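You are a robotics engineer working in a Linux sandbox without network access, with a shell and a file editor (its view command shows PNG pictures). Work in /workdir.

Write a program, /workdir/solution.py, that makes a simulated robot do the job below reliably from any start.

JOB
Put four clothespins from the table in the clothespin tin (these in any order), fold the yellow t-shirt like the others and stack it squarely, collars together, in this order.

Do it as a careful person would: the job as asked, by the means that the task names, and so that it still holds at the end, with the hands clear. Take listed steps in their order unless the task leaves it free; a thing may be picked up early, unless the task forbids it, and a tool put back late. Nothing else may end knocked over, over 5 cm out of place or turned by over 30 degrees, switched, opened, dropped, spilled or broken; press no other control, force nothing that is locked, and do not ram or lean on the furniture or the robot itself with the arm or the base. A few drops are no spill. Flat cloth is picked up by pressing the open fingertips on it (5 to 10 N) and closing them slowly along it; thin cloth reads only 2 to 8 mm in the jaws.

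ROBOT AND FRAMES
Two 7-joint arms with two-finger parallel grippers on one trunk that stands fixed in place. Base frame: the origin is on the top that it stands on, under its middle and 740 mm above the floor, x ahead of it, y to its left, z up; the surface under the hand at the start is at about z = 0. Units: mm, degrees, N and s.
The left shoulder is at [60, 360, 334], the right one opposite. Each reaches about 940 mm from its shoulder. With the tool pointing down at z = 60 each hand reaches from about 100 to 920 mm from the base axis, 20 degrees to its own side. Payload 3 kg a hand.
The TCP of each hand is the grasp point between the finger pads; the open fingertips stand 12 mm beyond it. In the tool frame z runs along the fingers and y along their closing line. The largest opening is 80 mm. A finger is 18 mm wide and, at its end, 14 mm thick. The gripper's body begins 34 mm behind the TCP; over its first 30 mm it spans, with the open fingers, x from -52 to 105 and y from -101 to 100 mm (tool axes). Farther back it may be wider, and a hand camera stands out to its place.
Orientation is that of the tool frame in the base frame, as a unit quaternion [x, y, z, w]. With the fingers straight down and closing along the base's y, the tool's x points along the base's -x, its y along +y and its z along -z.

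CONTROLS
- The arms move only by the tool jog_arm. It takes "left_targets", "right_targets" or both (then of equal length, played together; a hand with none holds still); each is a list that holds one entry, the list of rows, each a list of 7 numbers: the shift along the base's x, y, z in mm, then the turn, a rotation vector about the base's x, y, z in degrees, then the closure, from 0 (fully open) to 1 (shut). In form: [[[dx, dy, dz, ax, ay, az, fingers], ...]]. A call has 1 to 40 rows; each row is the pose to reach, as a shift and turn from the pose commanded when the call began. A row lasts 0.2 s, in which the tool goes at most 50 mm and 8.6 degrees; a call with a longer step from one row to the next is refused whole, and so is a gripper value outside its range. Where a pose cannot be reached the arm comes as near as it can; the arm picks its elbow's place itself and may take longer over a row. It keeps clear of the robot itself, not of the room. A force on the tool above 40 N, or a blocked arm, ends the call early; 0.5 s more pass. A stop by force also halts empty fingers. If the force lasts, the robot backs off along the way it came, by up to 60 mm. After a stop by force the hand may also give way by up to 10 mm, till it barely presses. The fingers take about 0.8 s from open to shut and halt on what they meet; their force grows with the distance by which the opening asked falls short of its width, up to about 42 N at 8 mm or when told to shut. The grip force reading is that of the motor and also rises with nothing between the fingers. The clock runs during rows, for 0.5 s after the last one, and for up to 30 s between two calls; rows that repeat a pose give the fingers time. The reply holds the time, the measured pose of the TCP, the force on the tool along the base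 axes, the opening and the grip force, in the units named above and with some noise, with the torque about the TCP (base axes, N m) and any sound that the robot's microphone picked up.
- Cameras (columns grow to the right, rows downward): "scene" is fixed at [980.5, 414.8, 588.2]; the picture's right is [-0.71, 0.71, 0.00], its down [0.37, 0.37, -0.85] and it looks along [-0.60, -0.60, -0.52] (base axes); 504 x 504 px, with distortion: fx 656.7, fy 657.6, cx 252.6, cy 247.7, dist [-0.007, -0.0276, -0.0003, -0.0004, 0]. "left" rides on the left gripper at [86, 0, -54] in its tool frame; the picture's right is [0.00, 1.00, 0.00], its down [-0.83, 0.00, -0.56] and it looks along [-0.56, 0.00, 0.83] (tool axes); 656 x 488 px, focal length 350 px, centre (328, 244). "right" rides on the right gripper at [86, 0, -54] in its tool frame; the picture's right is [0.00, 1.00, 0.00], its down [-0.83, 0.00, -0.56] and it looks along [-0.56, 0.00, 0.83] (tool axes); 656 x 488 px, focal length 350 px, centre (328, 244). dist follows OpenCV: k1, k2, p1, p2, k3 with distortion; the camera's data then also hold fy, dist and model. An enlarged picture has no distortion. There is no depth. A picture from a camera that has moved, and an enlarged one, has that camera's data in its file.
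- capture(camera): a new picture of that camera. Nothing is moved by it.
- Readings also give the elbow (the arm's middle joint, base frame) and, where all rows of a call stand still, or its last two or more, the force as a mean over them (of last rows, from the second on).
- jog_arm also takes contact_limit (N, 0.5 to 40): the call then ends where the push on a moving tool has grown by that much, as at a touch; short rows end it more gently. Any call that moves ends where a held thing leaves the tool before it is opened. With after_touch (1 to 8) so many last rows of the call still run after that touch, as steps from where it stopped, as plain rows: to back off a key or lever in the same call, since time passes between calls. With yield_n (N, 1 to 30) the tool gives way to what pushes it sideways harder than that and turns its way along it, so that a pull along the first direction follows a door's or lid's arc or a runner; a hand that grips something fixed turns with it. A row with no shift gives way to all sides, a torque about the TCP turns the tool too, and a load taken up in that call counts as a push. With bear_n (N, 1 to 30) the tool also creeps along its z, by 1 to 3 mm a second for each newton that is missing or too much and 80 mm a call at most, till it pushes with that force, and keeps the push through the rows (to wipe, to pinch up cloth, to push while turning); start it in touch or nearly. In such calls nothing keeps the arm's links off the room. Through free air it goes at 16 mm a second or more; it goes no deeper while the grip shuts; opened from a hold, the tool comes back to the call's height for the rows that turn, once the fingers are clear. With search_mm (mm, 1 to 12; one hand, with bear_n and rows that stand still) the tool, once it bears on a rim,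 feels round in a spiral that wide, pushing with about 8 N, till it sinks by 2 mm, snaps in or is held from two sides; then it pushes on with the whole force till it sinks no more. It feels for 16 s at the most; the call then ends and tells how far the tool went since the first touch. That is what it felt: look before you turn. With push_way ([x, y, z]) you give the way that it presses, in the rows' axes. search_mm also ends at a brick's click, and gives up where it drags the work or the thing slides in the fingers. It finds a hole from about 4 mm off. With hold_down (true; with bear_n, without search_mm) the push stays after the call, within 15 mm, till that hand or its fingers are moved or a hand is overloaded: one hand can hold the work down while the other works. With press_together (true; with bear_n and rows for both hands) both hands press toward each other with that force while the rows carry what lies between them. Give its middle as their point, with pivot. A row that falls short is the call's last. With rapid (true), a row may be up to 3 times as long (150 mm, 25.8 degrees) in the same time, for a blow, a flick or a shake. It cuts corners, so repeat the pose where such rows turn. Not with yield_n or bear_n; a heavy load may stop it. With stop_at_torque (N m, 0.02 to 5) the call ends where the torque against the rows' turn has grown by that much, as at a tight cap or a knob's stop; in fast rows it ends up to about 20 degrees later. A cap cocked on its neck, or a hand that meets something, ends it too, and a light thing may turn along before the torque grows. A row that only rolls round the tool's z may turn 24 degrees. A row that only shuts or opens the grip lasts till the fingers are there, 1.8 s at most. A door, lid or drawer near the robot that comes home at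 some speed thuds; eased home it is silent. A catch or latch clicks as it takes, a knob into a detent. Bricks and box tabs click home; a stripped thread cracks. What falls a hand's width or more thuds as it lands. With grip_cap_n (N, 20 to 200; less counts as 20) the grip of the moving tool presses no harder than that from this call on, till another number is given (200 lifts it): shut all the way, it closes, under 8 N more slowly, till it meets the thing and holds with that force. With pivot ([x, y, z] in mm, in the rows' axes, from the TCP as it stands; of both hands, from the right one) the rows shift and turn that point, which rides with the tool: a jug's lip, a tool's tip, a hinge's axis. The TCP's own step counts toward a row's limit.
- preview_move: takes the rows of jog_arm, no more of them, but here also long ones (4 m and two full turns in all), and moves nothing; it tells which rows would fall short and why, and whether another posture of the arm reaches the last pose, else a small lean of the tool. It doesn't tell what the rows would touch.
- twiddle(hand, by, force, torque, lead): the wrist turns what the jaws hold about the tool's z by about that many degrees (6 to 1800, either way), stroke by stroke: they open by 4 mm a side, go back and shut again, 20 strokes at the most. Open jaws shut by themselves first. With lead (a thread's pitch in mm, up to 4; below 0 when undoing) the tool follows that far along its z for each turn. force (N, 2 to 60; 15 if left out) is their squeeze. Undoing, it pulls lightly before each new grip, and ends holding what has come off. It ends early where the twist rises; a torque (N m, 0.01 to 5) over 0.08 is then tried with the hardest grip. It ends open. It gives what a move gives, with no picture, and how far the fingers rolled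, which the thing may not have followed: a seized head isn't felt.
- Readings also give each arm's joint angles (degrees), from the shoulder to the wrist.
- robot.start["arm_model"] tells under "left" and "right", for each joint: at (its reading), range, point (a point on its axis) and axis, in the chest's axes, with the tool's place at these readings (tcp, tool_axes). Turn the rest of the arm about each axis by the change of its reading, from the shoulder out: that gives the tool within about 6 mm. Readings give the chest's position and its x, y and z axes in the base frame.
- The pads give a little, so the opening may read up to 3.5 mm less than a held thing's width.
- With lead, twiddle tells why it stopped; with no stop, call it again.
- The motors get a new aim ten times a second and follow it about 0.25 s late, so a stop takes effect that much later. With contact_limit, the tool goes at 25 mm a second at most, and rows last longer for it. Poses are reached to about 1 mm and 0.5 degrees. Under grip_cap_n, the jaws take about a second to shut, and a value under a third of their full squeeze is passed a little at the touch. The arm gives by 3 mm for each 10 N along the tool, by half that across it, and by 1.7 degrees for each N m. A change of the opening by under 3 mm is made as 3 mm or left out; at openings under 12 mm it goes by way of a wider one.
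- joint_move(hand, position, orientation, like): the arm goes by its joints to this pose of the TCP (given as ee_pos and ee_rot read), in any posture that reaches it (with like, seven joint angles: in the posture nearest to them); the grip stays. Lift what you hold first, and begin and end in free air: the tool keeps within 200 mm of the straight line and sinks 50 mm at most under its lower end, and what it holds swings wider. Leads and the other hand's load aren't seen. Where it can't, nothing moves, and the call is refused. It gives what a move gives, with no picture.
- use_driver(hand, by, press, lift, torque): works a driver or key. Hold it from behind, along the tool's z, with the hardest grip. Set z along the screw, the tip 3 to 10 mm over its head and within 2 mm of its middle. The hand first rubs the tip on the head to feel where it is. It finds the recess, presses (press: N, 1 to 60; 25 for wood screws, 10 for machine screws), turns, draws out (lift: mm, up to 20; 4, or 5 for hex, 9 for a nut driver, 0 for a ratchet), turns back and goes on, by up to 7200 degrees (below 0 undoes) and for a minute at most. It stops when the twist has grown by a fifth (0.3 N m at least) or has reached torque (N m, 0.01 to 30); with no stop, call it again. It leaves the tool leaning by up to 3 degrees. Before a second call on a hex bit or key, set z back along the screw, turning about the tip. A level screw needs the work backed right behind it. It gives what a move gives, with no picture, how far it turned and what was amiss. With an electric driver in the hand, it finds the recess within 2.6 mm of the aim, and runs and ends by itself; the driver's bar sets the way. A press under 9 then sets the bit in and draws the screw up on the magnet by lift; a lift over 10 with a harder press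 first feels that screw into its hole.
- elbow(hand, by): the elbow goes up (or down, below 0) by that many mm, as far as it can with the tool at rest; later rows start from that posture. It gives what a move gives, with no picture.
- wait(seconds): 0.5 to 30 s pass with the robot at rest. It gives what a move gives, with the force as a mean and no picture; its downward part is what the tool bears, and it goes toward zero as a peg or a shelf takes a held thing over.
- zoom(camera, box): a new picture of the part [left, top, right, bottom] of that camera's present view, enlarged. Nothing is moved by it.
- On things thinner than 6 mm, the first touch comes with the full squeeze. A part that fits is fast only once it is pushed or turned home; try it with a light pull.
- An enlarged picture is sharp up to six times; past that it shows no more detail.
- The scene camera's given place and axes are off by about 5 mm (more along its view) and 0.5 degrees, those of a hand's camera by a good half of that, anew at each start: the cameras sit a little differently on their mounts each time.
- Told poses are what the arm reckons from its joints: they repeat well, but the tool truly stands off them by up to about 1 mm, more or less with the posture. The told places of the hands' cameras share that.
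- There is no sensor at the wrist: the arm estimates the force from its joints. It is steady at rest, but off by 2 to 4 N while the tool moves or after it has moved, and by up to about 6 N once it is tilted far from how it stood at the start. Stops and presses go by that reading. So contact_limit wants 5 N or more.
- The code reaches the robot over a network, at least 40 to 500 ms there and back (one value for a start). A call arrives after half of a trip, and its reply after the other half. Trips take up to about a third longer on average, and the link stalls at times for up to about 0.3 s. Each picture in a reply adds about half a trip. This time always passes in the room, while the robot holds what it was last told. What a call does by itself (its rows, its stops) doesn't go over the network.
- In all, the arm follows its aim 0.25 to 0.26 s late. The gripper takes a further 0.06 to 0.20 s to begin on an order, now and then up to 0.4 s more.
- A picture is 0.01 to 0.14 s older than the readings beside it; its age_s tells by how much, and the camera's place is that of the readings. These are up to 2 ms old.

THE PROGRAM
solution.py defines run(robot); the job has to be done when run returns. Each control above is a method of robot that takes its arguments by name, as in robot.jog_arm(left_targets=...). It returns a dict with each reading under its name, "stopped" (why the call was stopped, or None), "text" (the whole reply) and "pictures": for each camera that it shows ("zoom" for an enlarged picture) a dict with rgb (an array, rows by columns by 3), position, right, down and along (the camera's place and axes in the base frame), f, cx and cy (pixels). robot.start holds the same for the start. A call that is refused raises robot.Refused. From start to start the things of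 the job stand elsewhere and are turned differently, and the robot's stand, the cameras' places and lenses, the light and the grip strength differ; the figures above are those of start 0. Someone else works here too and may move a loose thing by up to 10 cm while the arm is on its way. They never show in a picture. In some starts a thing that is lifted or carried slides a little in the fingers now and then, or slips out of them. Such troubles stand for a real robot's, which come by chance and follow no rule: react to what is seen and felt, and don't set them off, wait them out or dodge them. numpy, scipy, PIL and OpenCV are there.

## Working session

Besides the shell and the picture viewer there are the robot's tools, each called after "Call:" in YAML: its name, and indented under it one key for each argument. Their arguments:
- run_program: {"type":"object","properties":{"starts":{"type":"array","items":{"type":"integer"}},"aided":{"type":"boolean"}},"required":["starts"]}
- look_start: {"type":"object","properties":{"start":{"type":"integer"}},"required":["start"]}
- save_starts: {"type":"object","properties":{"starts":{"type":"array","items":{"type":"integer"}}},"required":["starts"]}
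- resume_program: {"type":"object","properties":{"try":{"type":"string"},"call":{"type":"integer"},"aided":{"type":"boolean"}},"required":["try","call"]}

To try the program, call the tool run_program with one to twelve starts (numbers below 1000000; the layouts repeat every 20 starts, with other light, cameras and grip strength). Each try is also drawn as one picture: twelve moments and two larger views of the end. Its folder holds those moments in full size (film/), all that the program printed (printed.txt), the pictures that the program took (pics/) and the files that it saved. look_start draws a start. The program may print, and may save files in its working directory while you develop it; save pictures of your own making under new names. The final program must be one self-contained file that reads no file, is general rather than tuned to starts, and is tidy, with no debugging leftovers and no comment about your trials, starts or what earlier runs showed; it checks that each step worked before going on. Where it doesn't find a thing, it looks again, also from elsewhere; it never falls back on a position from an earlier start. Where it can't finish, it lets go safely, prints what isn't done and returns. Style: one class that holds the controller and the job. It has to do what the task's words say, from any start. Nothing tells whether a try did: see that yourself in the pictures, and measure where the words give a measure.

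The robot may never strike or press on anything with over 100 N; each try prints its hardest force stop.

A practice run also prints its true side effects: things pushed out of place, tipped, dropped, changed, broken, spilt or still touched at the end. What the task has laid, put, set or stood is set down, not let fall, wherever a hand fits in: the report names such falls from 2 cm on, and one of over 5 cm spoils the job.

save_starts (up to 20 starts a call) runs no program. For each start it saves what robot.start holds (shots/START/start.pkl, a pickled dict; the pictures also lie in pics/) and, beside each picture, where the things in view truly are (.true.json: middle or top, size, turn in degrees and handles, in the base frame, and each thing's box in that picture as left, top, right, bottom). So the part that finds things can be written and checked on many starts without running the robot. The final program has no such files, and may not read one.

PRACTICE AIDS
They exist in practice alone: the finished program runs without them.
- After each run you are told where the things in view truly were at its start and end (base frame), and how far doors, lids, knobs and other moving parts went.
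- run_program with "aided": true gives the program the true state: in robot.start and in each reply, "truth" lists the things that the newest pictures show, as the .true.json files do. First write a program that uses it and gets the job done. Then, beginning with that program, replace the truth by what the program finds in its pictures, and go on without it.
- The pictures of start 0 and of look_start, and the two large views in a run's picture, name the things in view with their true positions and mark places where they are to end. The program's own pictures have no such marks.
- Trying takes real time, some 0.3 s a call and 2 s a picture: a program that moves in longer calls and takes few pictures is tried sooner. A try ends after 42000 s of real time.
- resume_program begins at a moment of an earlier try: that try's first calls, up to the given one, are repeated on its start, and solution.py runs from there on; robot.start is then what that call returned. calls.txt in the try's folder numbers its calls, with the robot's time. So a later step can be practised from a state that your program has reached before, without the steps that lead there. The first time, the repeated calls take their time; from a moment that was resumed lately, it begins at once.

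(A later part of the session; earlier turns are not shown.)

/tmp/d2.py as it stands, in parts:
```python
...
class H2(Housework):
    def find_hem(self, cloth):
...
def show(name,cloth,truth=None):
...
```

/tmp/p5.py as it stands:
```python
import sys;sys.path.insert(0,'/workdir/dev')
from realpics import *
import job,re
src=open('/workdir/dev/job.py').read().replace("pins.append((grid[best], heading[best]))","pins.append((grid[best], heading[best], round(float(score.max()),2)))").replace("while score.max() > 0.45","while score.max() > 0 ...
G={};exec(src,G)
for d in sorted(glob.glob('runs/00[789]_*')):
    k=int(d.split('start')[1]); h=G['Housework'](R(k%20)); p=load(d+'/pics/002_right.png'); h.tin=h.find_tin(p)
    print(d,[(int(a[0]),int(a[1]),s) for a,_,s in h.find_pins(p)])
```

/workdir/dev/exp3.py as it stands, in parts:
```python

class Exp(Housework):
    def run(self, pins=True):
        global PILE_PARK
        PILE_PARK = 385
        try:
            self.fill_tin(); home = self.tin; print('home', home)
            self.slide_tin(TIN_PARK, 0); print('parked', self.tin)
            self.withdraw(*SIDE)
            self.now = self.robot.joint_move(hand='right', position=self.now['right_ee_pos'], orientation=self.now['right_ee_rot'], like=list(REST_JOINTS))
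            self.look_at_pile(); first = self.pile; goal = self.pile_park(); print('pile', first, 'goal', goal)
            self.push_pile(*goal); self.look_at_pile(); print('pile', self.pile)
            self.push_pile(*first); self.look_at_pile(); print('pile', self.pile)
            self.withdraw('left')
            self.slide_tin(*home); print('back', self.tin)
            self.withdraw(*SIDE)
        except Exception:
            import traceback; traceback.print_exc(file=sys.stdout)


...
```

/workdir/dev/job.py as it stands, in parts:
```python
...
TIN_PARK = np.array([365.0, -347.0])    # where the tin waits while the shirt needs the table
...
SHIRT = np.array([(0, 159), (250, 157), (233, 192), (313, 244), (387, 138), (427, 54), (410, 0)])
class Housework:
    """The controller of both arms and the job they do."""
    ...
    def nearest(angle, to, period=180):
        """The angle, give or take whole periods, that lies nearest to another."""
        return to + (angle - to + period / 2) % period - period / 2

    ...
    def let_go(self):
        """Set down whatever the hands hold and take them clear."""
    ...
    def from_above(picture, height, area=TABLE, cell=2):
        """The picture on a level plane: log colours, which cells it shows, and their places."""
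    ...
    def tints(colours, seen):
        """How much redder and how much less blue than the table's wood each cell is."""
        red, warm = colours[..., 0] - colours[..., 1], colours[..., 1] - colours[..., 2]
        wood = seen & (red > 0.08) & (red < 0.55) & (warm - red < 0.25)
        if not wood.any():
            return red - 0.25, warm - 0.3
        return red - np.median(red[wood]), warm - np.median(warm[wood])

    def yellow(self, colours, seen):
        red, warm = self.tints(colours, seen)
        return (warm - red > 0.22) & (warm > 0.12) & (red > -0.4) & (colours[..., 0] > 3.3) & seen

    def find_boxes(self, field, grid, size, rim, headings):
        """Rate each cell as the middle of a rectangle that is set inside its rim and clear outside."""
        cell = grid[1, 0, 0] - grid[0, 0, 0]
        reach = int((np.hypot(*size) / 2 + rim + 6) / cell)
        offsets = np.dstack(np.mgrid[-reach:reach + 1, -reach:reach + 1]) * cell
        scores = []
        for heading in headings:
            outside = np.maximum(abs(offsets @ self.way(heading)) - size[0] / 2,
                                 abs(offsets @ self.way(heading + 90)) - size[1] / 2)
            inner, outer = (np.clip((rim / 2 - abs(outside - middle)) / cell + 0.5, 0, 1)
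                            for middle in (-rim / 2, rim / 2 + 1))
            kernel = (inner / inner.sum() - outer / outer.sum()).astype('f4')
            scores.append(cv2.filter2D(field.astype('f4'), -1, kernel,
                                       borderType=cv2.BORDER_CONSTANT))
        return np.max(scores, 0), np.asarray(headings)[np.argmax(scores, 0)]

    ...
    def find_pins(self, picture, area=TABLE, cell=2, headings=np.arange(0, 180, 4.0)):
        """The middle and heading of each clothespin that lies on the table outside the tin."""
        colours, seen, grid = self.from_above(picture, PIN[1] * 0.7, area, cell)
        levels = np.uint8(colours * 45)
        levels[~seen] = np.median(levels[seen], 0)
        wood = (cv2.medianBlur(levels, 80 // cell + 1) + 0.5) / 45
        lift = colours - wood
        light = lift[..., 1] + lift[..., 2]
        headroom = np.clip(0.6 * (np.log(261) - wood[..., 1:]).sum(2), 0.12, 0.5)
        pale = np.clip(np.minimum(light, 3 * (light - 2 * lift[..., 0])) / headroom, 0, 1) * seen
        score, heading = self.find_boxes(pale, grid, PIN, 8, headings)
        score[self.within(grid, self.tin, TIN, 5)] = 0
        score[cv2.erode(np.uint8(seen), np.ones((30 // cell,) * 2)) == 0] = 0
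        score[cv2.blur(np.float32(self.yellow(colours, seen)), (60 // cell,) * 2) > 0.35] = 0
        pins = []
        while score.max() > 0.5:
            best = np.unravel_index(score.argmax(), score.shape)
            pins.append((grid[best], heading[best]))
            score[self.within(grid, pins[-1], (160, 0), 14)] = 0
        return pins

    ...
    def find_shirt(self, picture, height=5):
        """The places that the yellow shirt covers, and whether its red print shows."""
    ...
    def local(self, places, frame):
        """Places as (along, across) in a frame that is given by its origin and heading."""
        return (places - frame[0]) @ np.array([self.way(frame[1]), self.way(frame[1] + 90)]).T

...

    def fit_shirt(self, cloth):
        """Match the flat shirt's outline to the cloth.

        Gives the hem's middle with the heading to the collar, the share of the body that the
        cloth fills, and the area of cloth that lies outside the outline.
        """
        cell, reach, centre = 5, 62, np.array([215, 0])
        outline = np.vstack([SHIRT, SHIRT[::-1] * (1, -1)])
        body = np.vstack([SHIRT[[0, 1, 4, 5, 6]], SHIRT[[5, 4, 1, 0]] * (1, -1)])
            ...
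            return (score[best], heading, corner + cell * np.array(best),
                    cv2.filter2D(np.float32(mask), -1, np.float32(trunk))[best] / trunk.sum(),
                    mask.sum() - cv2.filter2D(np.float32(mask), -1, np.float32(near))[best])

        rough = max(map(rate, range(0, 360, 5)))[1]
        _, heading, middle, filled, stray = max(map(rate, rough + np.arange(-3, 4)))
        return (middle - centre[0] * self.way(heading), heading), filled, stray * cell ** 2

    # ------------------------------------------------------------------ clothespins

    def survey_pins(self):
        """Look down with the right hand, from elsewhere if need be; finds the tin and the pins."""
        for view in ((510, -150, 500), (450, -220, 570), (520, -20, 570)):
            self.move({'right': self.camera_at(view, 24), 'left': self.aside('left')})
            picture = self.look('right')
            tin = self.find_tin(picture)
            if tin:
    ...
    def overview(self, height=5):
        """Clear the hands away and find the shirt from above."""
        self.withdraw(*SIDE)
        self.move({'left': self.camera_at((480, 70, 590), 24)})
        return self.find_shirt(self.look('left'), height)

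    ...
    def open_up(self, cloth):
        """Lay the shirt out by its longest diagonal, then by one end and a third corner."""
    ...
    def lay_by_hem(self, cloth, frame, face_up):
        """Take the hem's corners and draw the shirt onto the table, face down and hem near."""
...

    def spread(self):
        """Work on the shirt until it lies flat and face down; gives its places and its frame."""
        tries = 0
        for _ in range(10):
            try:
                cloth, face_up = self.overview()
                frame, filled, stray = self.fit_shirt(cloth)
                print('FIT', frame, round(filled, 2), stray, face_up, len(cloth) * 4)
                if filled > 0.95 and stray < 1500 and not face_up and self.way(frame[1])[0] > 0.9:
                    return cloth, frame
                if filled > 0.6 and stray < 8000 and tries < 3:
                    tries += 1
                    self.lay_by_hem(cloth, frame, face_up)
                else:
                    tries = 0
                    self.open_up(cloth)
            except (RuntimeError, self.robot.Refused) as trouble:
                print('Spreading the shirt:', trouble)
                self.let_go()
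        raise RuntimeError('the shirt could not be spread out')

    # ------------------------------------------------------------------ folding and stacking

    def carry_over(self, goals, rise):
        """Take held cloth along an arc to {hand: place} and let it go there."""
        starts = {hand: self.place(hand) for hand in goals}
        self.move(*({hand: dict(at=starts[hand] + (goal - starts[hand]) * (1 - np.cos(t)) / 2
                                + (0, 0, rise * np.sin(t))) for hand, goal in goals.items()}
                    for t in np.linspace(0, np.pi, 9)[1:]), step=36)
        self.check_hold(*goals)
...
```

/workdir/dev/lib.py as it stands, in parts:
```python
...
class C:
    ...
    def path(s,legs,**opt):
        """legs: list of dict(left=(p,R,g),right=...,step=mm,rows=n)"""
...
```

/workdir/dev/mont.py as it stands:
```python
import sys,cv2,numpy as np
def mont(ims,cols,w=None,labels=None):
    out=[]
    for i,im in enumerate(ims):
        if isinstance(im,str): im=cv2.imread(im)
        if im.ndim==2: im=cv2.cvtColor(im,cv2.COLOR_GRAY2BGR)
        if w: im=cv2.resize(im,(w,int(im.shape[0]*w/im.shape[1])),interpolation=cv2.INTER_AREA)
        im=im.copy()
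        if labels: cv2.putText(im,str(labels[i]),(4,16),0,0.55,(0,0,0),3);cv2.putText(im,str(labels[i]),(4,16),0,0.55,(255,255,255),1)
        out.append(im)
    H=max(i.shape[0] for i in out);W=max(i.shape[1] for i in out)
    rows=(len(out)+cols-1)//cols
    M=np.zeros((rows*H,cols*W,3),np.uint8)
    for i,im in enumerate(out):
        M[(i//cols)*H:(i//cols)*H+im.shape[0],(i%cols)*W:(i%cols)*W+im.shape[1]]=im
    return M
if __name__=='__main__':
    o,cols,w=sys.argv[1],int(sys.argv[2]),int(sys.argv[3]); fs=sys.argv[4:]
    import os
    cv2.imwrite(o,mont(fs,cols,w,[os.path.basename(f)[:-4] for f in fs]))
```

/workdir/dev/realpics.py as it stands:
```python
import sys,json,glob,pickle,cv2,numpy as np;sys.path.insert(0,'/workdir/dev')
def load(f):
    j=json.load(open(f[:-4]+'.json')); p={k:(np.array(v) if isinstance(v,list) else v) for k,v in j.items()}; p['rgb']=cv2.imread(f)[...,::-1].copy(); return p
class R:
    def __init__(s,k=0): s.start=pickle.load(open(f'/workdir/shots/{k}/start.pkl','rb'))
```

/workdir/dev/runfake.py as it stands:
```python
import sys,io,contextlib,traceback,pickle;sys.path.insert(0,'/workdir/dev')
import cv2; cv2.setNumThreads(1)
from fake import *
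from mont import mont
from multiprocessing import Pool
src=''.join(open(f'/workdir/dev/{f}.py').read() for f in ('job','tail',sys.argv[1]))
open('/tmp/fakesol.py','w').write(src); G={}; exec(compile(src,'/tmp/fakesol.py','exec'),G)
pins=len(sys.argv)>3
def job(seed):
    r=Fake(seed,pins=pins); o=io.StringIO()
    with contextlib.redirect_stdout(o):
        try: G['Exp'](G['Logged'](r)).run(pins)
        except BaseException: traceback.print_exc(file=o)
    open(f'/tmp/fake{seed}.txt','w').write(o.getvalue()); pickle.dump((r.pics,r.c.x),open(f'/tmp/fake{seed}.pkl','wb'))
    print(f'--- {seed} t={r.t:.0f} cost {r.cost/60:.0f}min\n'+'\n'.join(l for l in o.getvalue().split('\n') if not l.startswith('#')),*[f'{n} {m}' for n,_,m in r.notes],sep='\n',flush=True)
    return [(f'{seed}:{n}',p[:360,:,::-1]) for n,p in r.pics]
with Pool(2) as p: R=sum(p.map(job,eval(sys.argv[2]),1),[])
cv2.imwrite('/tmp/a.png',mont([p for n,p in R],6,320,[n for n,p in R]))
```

View /tmp/a.png

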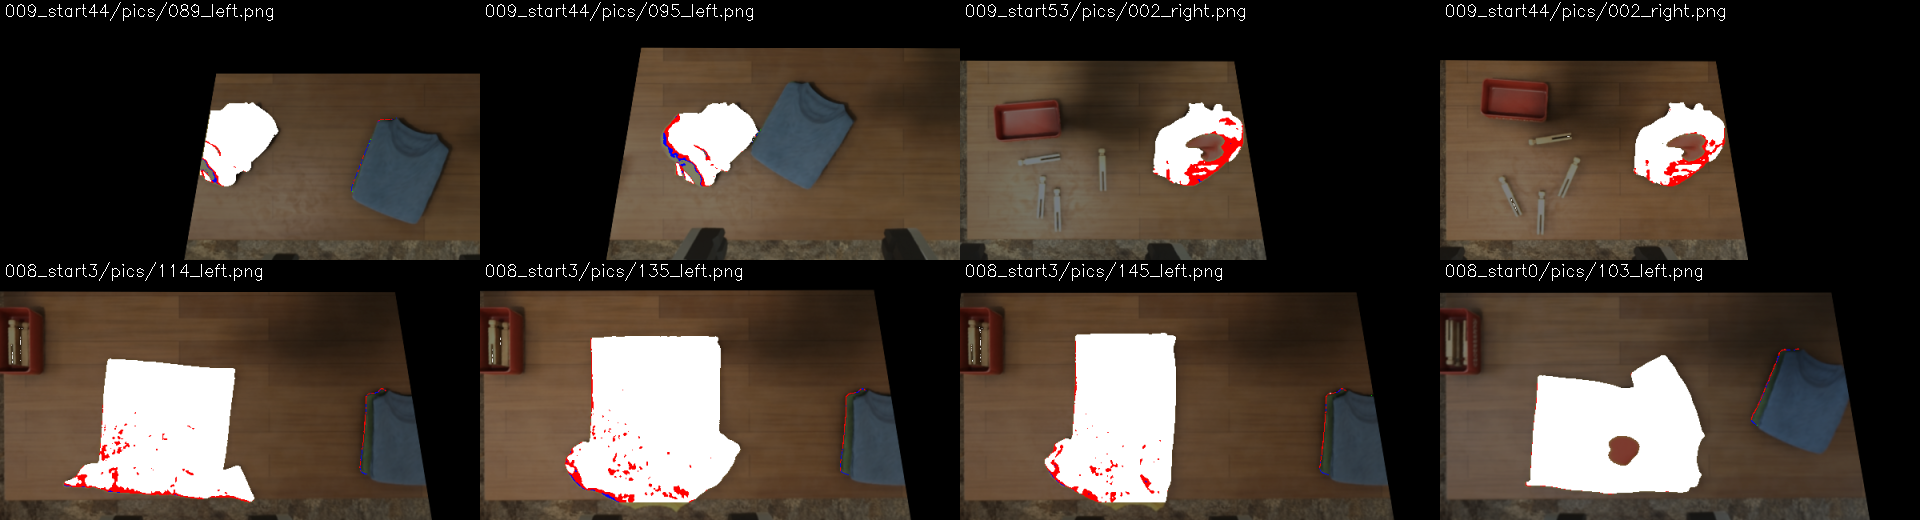

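```bash
cd /workdir; ls runs/007_start24/pics/; python3 - <<'EOF'
s=open('dev/job.py').read()
a=s.index("    def yellow(self"); b=s.index("    def find_boxes")
s=s[:a]+'''    def yellow(self, colours, seen):
        """Which cells are yellow; where the light is glaring, a pale yellow counts."""
        red, warm = self.tints(colours, seen)
        least = np.where(colours[..., 1] > np.log(250), 0.1, 0.22)
        return (warm - red > least) & (red > -0.45) & (warm > least - 0.3) & (colours[..., 0] > 3.3) & seen

'''+s[b:]
s=s.replace("""        score[cv2.blur(np.float32(self.yellow(colours, seen)), (60 // cell,) * 2) > 0.35] = 0
""","""        heap = cv2.erode(np.uint8(self.yellow(colours, seen)), np.ones((40 // cell,) * 2))
        score[cv2.dilate(heap, np.ones((60 // cell,) * 2)) > 0] = 0
""")
a=s.index("    def fit_shirt(self"); b=s.index("    # ------------------------------------------------------------------ clothespins")
s=s[:a]+'''    def find_hem(self, cloth):
        """Match the hem, the sides and the start of the sleeves to the cloth's outline.

        Gives the hem's middle with the heading to the collar, and a rating that is near 1
        where all of them show.
        """
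        cell, reach = 5, 78
        corner = cloth.mean(0) - cell * 70
        mask = np.zeros((140, 140), 'u1')
        mask[tuple(np.clip(np.rint((cloth - corner) / cell).astype(int), 0, 139).T)] = 1
        depth = sum(cv2.distanceTransform(side, cv2.DIST_L2, 3) for side in (mask, 1 - mask))
        on_rim = np.exp(-(depth * cell / 14) ** 2)
        offsets = np.dstack(np.mgrid[-reach:reach + 1, -reach:reach + 1]) * cell

        def mean(field, weights):
            return cv2.filter2D(np.float32(field), -1, np.float32(weights / weights.sum()),
                                borderType=cv2.BORDER_CONSTANT)

        def rate(heading):
            along, across = np.moveaxis(self.local(offsets, (0, heading)), -1, 0)
            out = np.maximum(-along, abs(across) - SHIRT[1, 1])
            sleeves = (abs(out - 35) < 25) & (abs(along - 290) < 58)
            score = (mean(on_rim, (abs(out) < 3) * np.clip(1 - along / 240, 0, 1))
                     + mean(mask, (out < -15) & (along < 240)) - 1
                     - np.sqrt(abs(mean(mask, (abs(out - 42) < 28) & (along < 190))))
                     + sum(np.minimum(mean(mask, sleeves & (across * side > 0)), 0.12)
                           for side in (1, -1)))
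            return score.max(), heading, corner + cell * np.array(divmod(score.argmax(), 140))

        rough = max(map(rate, range(0, 360, 6)))[1]
        score, heading, middle = max(map(rate, rough + np.arange(-3, 4)))
        return (middle, self.nearest(heading, 0, 360)), score

    def misfit(self, cloth, frame):
        """The share of the flat shirt's body that the cloth leaves bare or sticks out of it by."""
        def outline(half):
            return np.float32(np.vstack([half, half[::-1] * (1, -1)]))

        body, whole = outline(SHIRT[[0, 1, 4, 5, 6]]), outline(SHIRT)
        places = self.local(cloth, frame)[::5]
        covered = sum(cv2.pointPolygonTest(body, place, False) >= 0 for place in places)
        stray = sum(cv2.pointPolygonTest(whole, place, True) < -20 for place in places)
        return 1 - (covered - stray) * 20 / cv2.contourArea(body)

'''+s[b:]
open('dev/job.py','w').write(s)
EOF
python3 /tmp/p5.py | cut -c1-150; cat > /tmp/d4.py <<'EOF'
import sys,time;sys.path.insert(0,'/workdir/dev')
from realpics import *
from job import *
from mont import mont
H=Housework(R(0)); H.tin=(np.array([345.,-350]),0)
ims=[];names=[]
fs=[sorted(glob.glob(d+'/pics/*_left.png'))[-1] for d in sorted(glob.glob('runs/007*'))]+['runs/009_start44/pics/089_left.png','runs/009_start44/pics/095_left.png','runs/009_start53/pics/002_right.png','runs/009_start44/pics/002_right.png']+[f'runs/008_start3/pics/{n}_left.png' for n in (114,124,135,145)]+['runs/008_start0/pics/103_left.png']
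for f in fs:
    p=load(f); c,seen,grid=H.from_above(p,5,(130,780,-420,780)); a=H.yellow(c,seen)
    im=np.uint8(np.clip(np.exp(c)-6,0,255))[...,::-1].copy()//2; im[a]=(255,255,255); ims.append(im); names.append(f[5:])
    if '008' in f: cl=H.find_shirt(p)[0]; t=time.time(); fr,sc=H.find_hem(cl); print(f,fr,sc,H.misfit(cl,fr),time.time()-t)
cv2.imwrite('/tmp/a.png',mont(ims,4,480,names))
EOF
rm -f /tmp/a.png; python3 /tmp/d4.py
```

```text
000_left.json
000_left.png
000_right.json
000_right.png
000_scene.json
000_scene.png
002_right.json
002_right.png
005_left.json
005_left.png
runs/007_start24 [(572, -102, 0.82), (478, -148, 0.77), (660, -172, 0.77), (620, -248, 0.71)]
runs/007_start25 [(662, -164, 0.81), (656, -120, 0.8), (512, -144, 0.76), (652, -222, 0.74)]
runs/007_start26 [(556, -58, 0.79), (502, -168, 0.76), (642, -180, 0.74), (662, -226, 0.7)]
runs/007_start27 [(574, -54, 0.83), (540, -204, 0.73), (652, -162, 0.71), (628, -218, 0.66)]
runs/007_start28 [(576, -94, 0.81), (620, -160, 0.79), (650, -220, 0.76), (520, -224, 0.75)]
runs/007_start29 [(576, -64, 0.8), (536, -162, 0.74), (654, -162, 0.69), (666, -244, 0.69)]
runs/007_start30 [(646, -64, 0.77), (532, -126, 0.75), (640, -164, 0.72), (628, -232, 0.66)]
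runs/007_start31 [(670, -166, 0.81), (652, -78, 0.8), (538, -118, 0.77), (634, -232, 0.73)]
runs/007_start32 [(612, -78, 0.83), (626, -162, 0.8), (528, -230, 0.76), (660, -216, 0.74)]
runs/007_start33 [(554, -66, 0.78), (654, -178, 0.69), (530, -222, 0.69), (622, -218, 0.65)]
runs/007_start35 [(546, -82, 0.79), (630, -152, 0.75), (532, -178, 0.73), (632, -214, 0.7)]
runs/007_start38 [(664, -184, 0.83), (636, -90, 0.82), (562, -198, 0.77), (654, -232, 0.73)]
runs/008_start0 [(464, -128, 0.76), (632, -198, 0.76), (652, -134, 0.76), (634, -242, 0.71)]
runs/008_start1 [(602, -68, 0.81), (602, -208, 0.77), (504, -246, 0.75), (634, -246, 0.72)]
runs/008_start3 [(508, -200, 0.78), (644, -150, 0.75), (628, -198, 0.72), (640, -244, 0.7)]
runs/008_start5 [(506, -144, 0.8), (658, -166, 0.77), (652, -122, 0.77), (648, -224, 0.73)]
runs/009_start41 [(606, -64, 0.81), (608, -206, 0.78), (506, -246, 0.75), (640, -246, 0.72)]
runs/009_start42 [(610, -94, 0.77), (526, -184, 0.76), (644, -172, 0.75), (662, -242, 0.71)]
runs/009_start44 [(570, -98, 0.79), (478, -146, 0.77), (660, -168, 0.74), (618, -246, 0.69)]
runs/009_start46 [(556, -62, 0.8), (502, -172, 0.77), (642, -184, 0.76), (662, -232, 0.73)]
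runs/009_start47 [(578, -54, 0.83), (654, -158, 0.77), (630, -214, 0.75), (540, -186, 0.63)]
runs/009_start53 [(552, -66, 0.78), (654, -178, 0.72), (530, -224, 0.7), (622, -218, 0.68)]
runs/008_start3/pics/114_left.png (array([386.34148156,   7.94115563]), np.float64(-6.0)) 1.0910364 0.18590551368315933 0.9387772083282471
runs/008_start3/pics/124_left.png (array([235.12296238,  21.98206329]), np.float64(1.0)) 1.0439322 0.012022793377556962 0.8872244358062744
runs/008_start3/pics/135_left.png (array([320.30043359,  18.72729347]), np.float64(1.0)) 1.061128 0.011230255910348208 0.8813199996948242
runs/008_start3/pics/145_left.png (array([732.57496646, -49.67634795]), np.float64(-180.0)) 0.5939163 0.18067476639958158 0.8544552326202393
runs/008_start0/pics/103_left.png (array([ 568.68005705, -188.87588713]), np.float64(84.0)) 0.7138988 0.1347075933014733 1.0888340473175049
```

View /tmp/a.png

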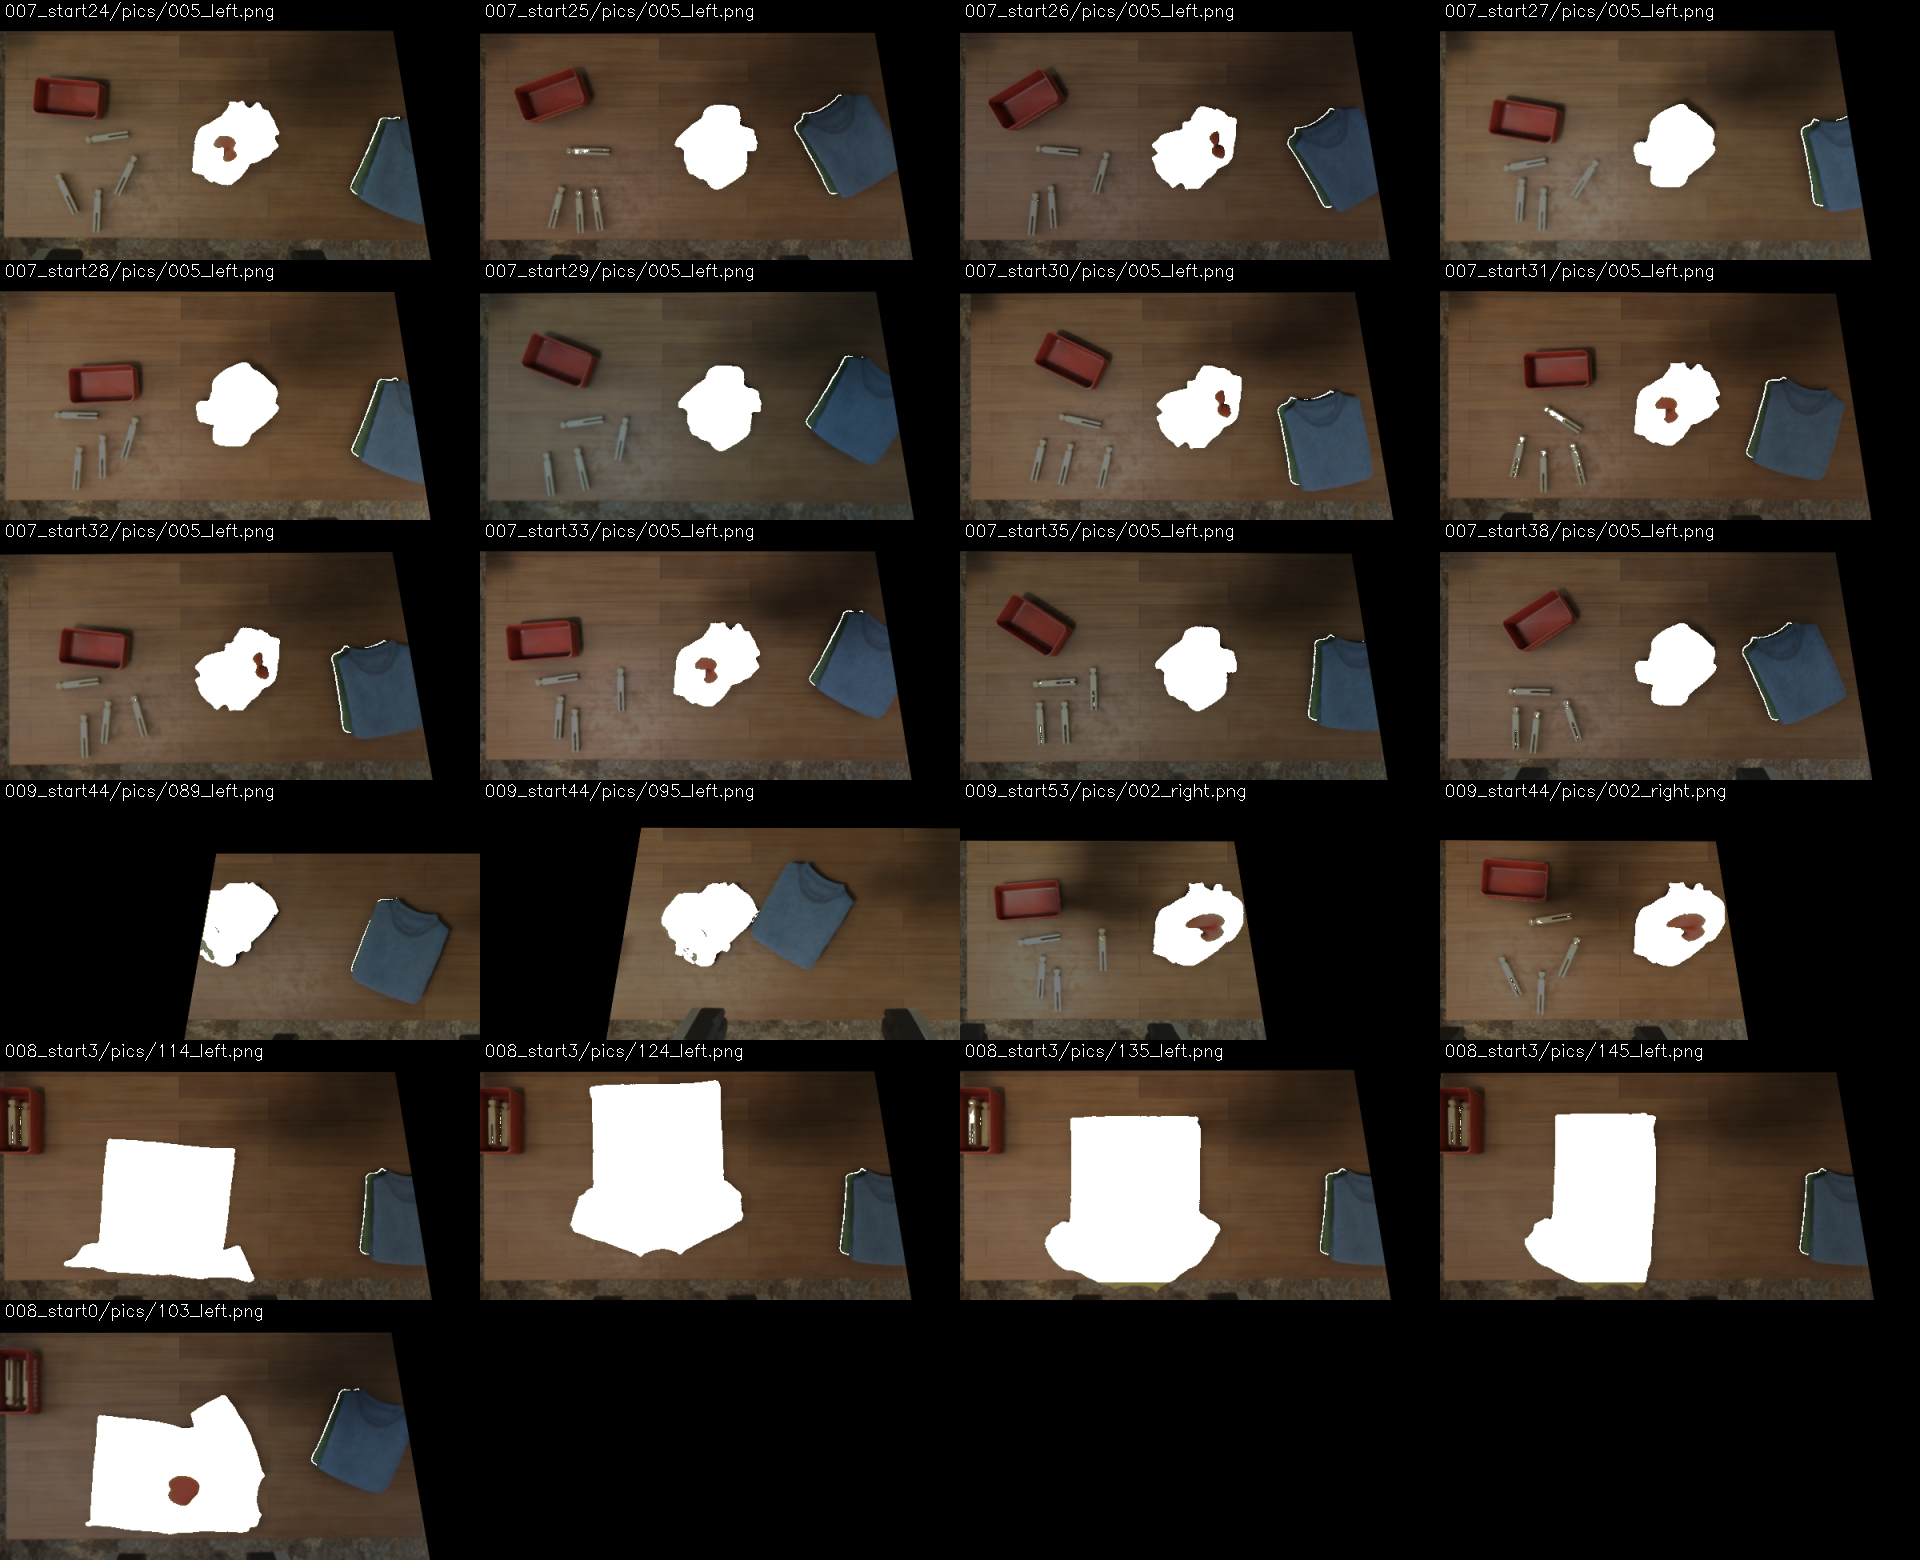

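```bash
cd /workdir
python3 - <<'EOF'
s=open('dev/job.py').read()
s=s.replace("""        least = np.where(colours[..., 1] > np.log(250), 0.1, 0.22)
        return (warm - red > least) & (red > -0.45) & (warm > least - 0.3) & (colours[..., 0] > 3.3) & seen
""","""        green = np.exp(colours[..., 1])
        return ((warm - red > np.where(green > 250, 0.1, 0.22)) & ((warm > 0.12) | (green > 215))
                & (red > -0.45) & (green > 24) & seen)
""")
a=s.index("    def spread(self"); b=s.index("    # ------------------------------------------------------------------ folding and stacking")
s=s[:a]+'''    def spread(self):
        """Work on the shirt until it lies flat and face down; gives its places and its frame."""
        tries = 0
        for _ in range(12):
            try:
                cloth, face_up = self.overview()
                frame, rating = self.find_hem(cloth)
                if rating > 0.9 and self.misfit(cloth, frame) < 0.04 and not face_up and abs(frame[1]) < 20:
                    return cloth, frame
                if rating > 0.58 and tries < 3:
                    tries += 1
                    self.lay_by_hem(cloth, frame, face_up)
                else:
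                    tries = 0
                    self.open_up(cloth)
            except (RuntimeError, self.robot.Refused) as trouble:
                print('Spreading the shirt:', trouble)
                self.let_go()
        raise RuntimeError('the shirt could not be spread out')

'''+s[b:]
open('dev/job.py','w').write(s)
open('dev/exp5.py','w').write('''

class Exp(Housework):
    def find_hem(self, cloth):
        fr, sc = super().find_hem(cloth); print('HEM', self.robot.n, fr, round(float(sc), 2), round(self.misfit(cloth, fr), 3)); return fr, sc

    def run(self, pins=True):
        import pickle, os
        r = self.robot.r; self.tin = (TIN_PARK, 0)
        r.c.x[:] = pickle.load(open(f'/tmp/open/{r.seed}.pkl', 'rb'))['x']
        self.open_up = lambda cloth: sys.exit('would open up')
        cloth, frame = self.spread()
        os.makedirs('/tmp/flat', exist_ok=True); pickle.dump(r.c.x, open(f'/tmp/flat/{r.seed}.pkl', 'wb'))
''')
EOF
export OMP_NUM_THREADS=1; pgrep -f runfake; rm -f /tmp/a.png; time python3 dev/runfake.py exp5 "[0,1,2,4,5,6,8,10,13,16,27,34]" 2>&1 | grep -v "^  "
```

```text
--- 1 t=157 cost 33min
HEM 3 (array([333.,   7.]), np.float64(0.0)) 1.09 0.244
HEM 21 (array([245.,   4.]), np.float64(-2.0)) 1.01 0.123
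HEM 39 (array([245.,   3.]), np.float64(-2.0)) 0.95 0.163
HEM 57 (array([260.,  -4.]), np.float64(0.0)) 1.05 0.141
Traceback (most recent call last):
SystemExit: would open up

8 gap 24 [351. -50. 430.] [ 583. -110.  430.]
13 gap 25 [353.  17.  85.] [608.  22.  85.]
14 gap 28 [353.  17.  18.] [608.  22.  18.]
15 gap 26 [353.  17.  60.] [608.  22.  60.]
26 gap 21 [354. -50. 430.] [ 580. -110.  430.]
27 gap 29 [345.  40. 107.] [595.  40. 107.]
44 gap 24 [350. -50. 430.] [ 583. -110.  430.]
49 gap 26 [346.  46.  85.] [597.  57.  85.]
50 gap 28 [346.  46.  18.] [597.  57.  20.]
51 gap 27 [347.  46.  60.] [597.  57.  60.]
--- 0 t=155 cost 33min
HEM 3 (array([337.,  -0.]), np.float64(0.0)) 1.1 0.258
HEM 21 (array([273.,  -4.]), np.float64(2.0)) 1.09 0.14
HEM 39 (array([253.,  -4.]), np.float64(2.0)) 1.1 0.14
HEM 57 (array([257.,   3.]), np.float64(2.0)) 1.07 0.151
Traceback (most recent call last):
SystemExit: would open up

8 gap 13 [336. -84. 430.] [ 600. -116.  430.]
26 gap 19 [332. -83. 430.] [ 604. -117.  430.]
44 gap 19 [332. -83. 430.] [ 604. -117.  430.]
--- 2 t=78 cost 16min
HEM 3 (array([534., 199.]), np.float64(-104.0)) 1.12 0.152
HEM 12 (array([246.,  -0.]), np.float64(2.0)) 0.97 0.054
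HEM 21 (array([249.,   1.]), np.float64(-4.0)) 1.0 0.046
HEM 30 (array([252.,   3.]), np.float64(-4.0)) 1.01 0.048
Traceback (most recent call last):
SystemExit: would open up

4 slack right -1 [663. 144.  20.] {'j6': 59, 'j7': -125, 'd': 706}
5 slack right -2 [663. 144.  14.] {'j6': 59, 'j7': -125, 'd': 707}
--- 4 t=76 cost 16min
HEM 3 (array([347.,   9.]), np.float64(-1.0)) 1.1 0.292
HEM 12 (array([264.,  -1.]), np.float64(0.0)) 1.02 0.057
HEM 21 (array([253.,  -6.]), np.float64(-3.0)) 0.99 0.054
HEM 30 (array([255.,   1.]), np.float64(-4.0)) 1.01 0.055
Traceback (most recent call last):
SystemExit: would open up

--- 6 t=75 cost 16min
HEM 3 (array([345.,  20.]), np.float64(0.0)) 1.03 0.231
HEM 12 (array([256., -11.]), np.float64(0.0)) 1.01 0.063
HEM 21 (array([257.,   7.]), np.float64(0.0)) 1.01 0.061
HEM 30 (array([259.,   1.]), np.float64(0.0)) 1.01 0.062
Traceback (most recent call last):
SystemExit: would open up

--- 5 t=80 cost 17min
HEM 3 (array([ 533., -184.]), np.float64(94.0)) 0.77 0.43
HEM 13 (array([271.,  -1.]), np.float64(0.0)) 0.91 0.176
HEM 22 (array([256.,   3.]), np.float64(0.0)) 1.01 0.089
HEM 31 (array([262.,   5.]), np.float64(0.0)) 1.11 0.103
Traceback (most recent call last):
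SystemExit: would open up

5 slack left -0 [ 666. -150.   85.] {'j6': 64, 'j7': -137, 'd': 705}
6 slack left -8 [ 666. -150.   14.] {'j6': 62, 'j7': -137, 'd': 713}
--- 10 t=80 cost 17min
HEM 3 (array([537., 156.]), np.float64(-82.0)) 0.6 0.306
HEM 12 (array([239.,  -3.]), np.float64(0.0)) 1.01 0.162
HEM 21 (array([250.,   0.]), np.float64(6.0)) 1.11 0.135
HEM 30 (array([259.,   2.]), np.float64(0.0)) 1.1 0.14
Traceback (most recent call last):
SystemExit: would open up

4 gap -8 [424. 105.  85.] [662. 151.  85.]
4 slack right -0 [662. 151.  52.] {'j6': 61, 'j7': -150, 'd': 705}
4 gap -7 [424. 105.  20.] [662. 151.  20.]
4 slack right -4 [662. 151.  20.] {'j6': 60, 'j7': -150, 'd': 709}
5 gap -6 [424. 105.  18.] [662. 151.  22.]
5 slack right -4 [662. 151.  22.] {'j6': 61, 'j7': -150, 'd': 709}
5 gap -6 [424. 105.  18.] [662. 151.  22.]
5 slack right -4 [662. 151.  22.] {'j6': 61, 'j7': -150, 'd': 709}
5 gap -6 [425. 105.  18.] [662. 151.  22.]
5 slack right -4 [662. 151.  22.] {'j6': 61, 'j7': -151, 'd': 709}
5 gap -6 [424. 105.  18.] [662. 151.  22.]
5 slack right -4 [662. 151.  22.] {'j6': 61, 'j7': -150, 'd': 709}
5 gap -6 [425. 105.  18.] [662. 151.  22.]
5 slack right -4 [662. 151.  22.] {'j6': 61, 'j7': -151, 'd': 709}
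5 gap -6 [424. 105.  18.] [662. 151.  22.]
5 slack right -4 [662. 151.  22.] {'j6': 61, 'j7': -150, 'd': 709}
5 gap -6 [425. 105.  18.] [662. 151.  22.]
5 slack right -4 [662. 151.  22.] {'j6': 61, 'j7': -151, 'd': 709}
6 gap -9 [425. 105.  39.] [662. 151.  41.]
--- 8 t=155 cost 32min
HEM 3 (array([346.,  13.]), np.float64(2.0)) 0.93 0.256
HEM 21 (array([261., -10.]), np.float64(-6.0)) 0.95 0.163
HEM 39 (array([247.,  -0.]), np.float64(-8.0)) 0.88 0.188
HEM 57 (array([247.,  -7.]), np.float64(-3.0)) 0.84 0.221
Traceback (most recent call last):
SystemExit: would open up

8 gap 23 [352. -50. 430.] [ 582. -110.  430.]
13 gap 12 [351.  51.  85.] [582.  65.  85.]
14 gap 15 [351.  51.  18.] [582.  65.  18.]
15 gap 13 [352.  51.  60.] [582.  65.  60.]
26 gap 29 [346. -49. 430.] [ 587. -111.  430.]
44 gap 12 [337. -84. 430.] [ 599. -116.  430.]
--- 16 t=52 cost 11min
HEM 3 (array([323.,  20.]), np.float64(-6.0)) 1.04 0.219
HEM 12 (array([268.,   1.]), np.float64(0.0)) 1.13 0.044
HEM 21 (array([269.,  -2.]), np.float64(0.0)) 1.13 0.04

--- 13 t=161 cost 33min
HEM 3 (array([ 536., -192.]), np.float64(93.0)) 1.07 0.036
HEM 22 (array([244.,   2.]), np.float64(2.0)) 0.98 0.042
HEM 40 (array([233.,  -6.]), np.float64(-6.0)) 0.88 0.112
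HEM 58 (array([243.,  -2.]), np.float64(-8.0)) 0.94 0.19
Traceback (most recent call last):
SystemExit: would open up

5 slack left -12 [ 664. -170.   85.] {'j6': 70, 'j7': -138, 'd': 717}
6 slack left -19 [ 664. -170.   16.] {'j6': 69, 'j7': -138, 'd': 724}
9 gap 29 [346. -48. 430.] [ 588. -112.  430.]
27 gap 20 [354. -51. 430.] [ 579. -109.  430.]
28 gap 29 [345.  40. 107.] [595.  40. 107.]
45 gap 21 [354. -51. 430.] [ 580. -109.  430.]
46 gap 29 [345.  40. 107.] [595.  40. 107.]
--- 34 t=79 cost 16min
HEM 3 (array([ 527., -177.]), np.float64(87.0)) 0.8 0.214
HEM 13 (array([252.,  -1.]), np.float64(0.0)) 0.81 0.218
HEM 22 (array([266.,  -0.]), np.float64(0.0)) 0.78 0.224
HEM 31 (array([264.,  -6.]), np.float64(0.0)) 0.73 0.248
Traceback (most recent call last):
SystemExit: would open up

5 slack left -2 [ 660. -160.   85.] {'j6': 65, 'j7': -143, 'd': 707}
6 slack left -10 [ 660. -160.   15.] {'j6': 63, 'j7': -143, 'd': 715}
7 overstretch 201
7 gap 30 [ 660. -160.   60.] [ 398. -144.   60.]
7 overstretch 201
9 overstretch 208
16 overstretch 199
18 overstretch 206
25 overstretch 197
27 overstretch 204
--- 27 t=162 cost 34min
HEM 3 (array([ 517., -184.]), np.float64(82.0)) 0.67 0.245
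HEM 22 (array([265.,   1.]), np.float64(7.0)) 1.06 0.143
HEM 40 (array([246.,   3.]), np.float64(0.0)) 0.92 0.232
HEM 58 (array([245.,   8.]), np.float64(0.0)) 0.85 0.2
Traceback (most recent call last):
SystemExit: would open up

5 gap 9 [ 625. -178.   85.] [ 389. -144.   85.]
6 gap 11 [ 625. -178.   18.] [ 389. -144.   15.]
7 gap 8 [ 625. -178.   60.] [ 390. -144.   60.]
9 gap 20 [354. -51. 430.] [ 580. -109.  430.]
10 gap 29 [345.  40. 107.] [595.  40. 107.]
27 gap 24 [350. -50. 430.] [ 583. -110.  430.]
32 gap 18 [352.  15.  85.] [603.  29.  85.]
33 gap 22 [352.  15.  17.] [603.  29.  20.]
34 gap 19 [352.  15.  60.] [603.  29.  60.]
45 gap 24 [350. -50. 430.] [ 583. -110.  430.]
real	3m57.637s
user	7m39.648s
sys	0m0.391s
```

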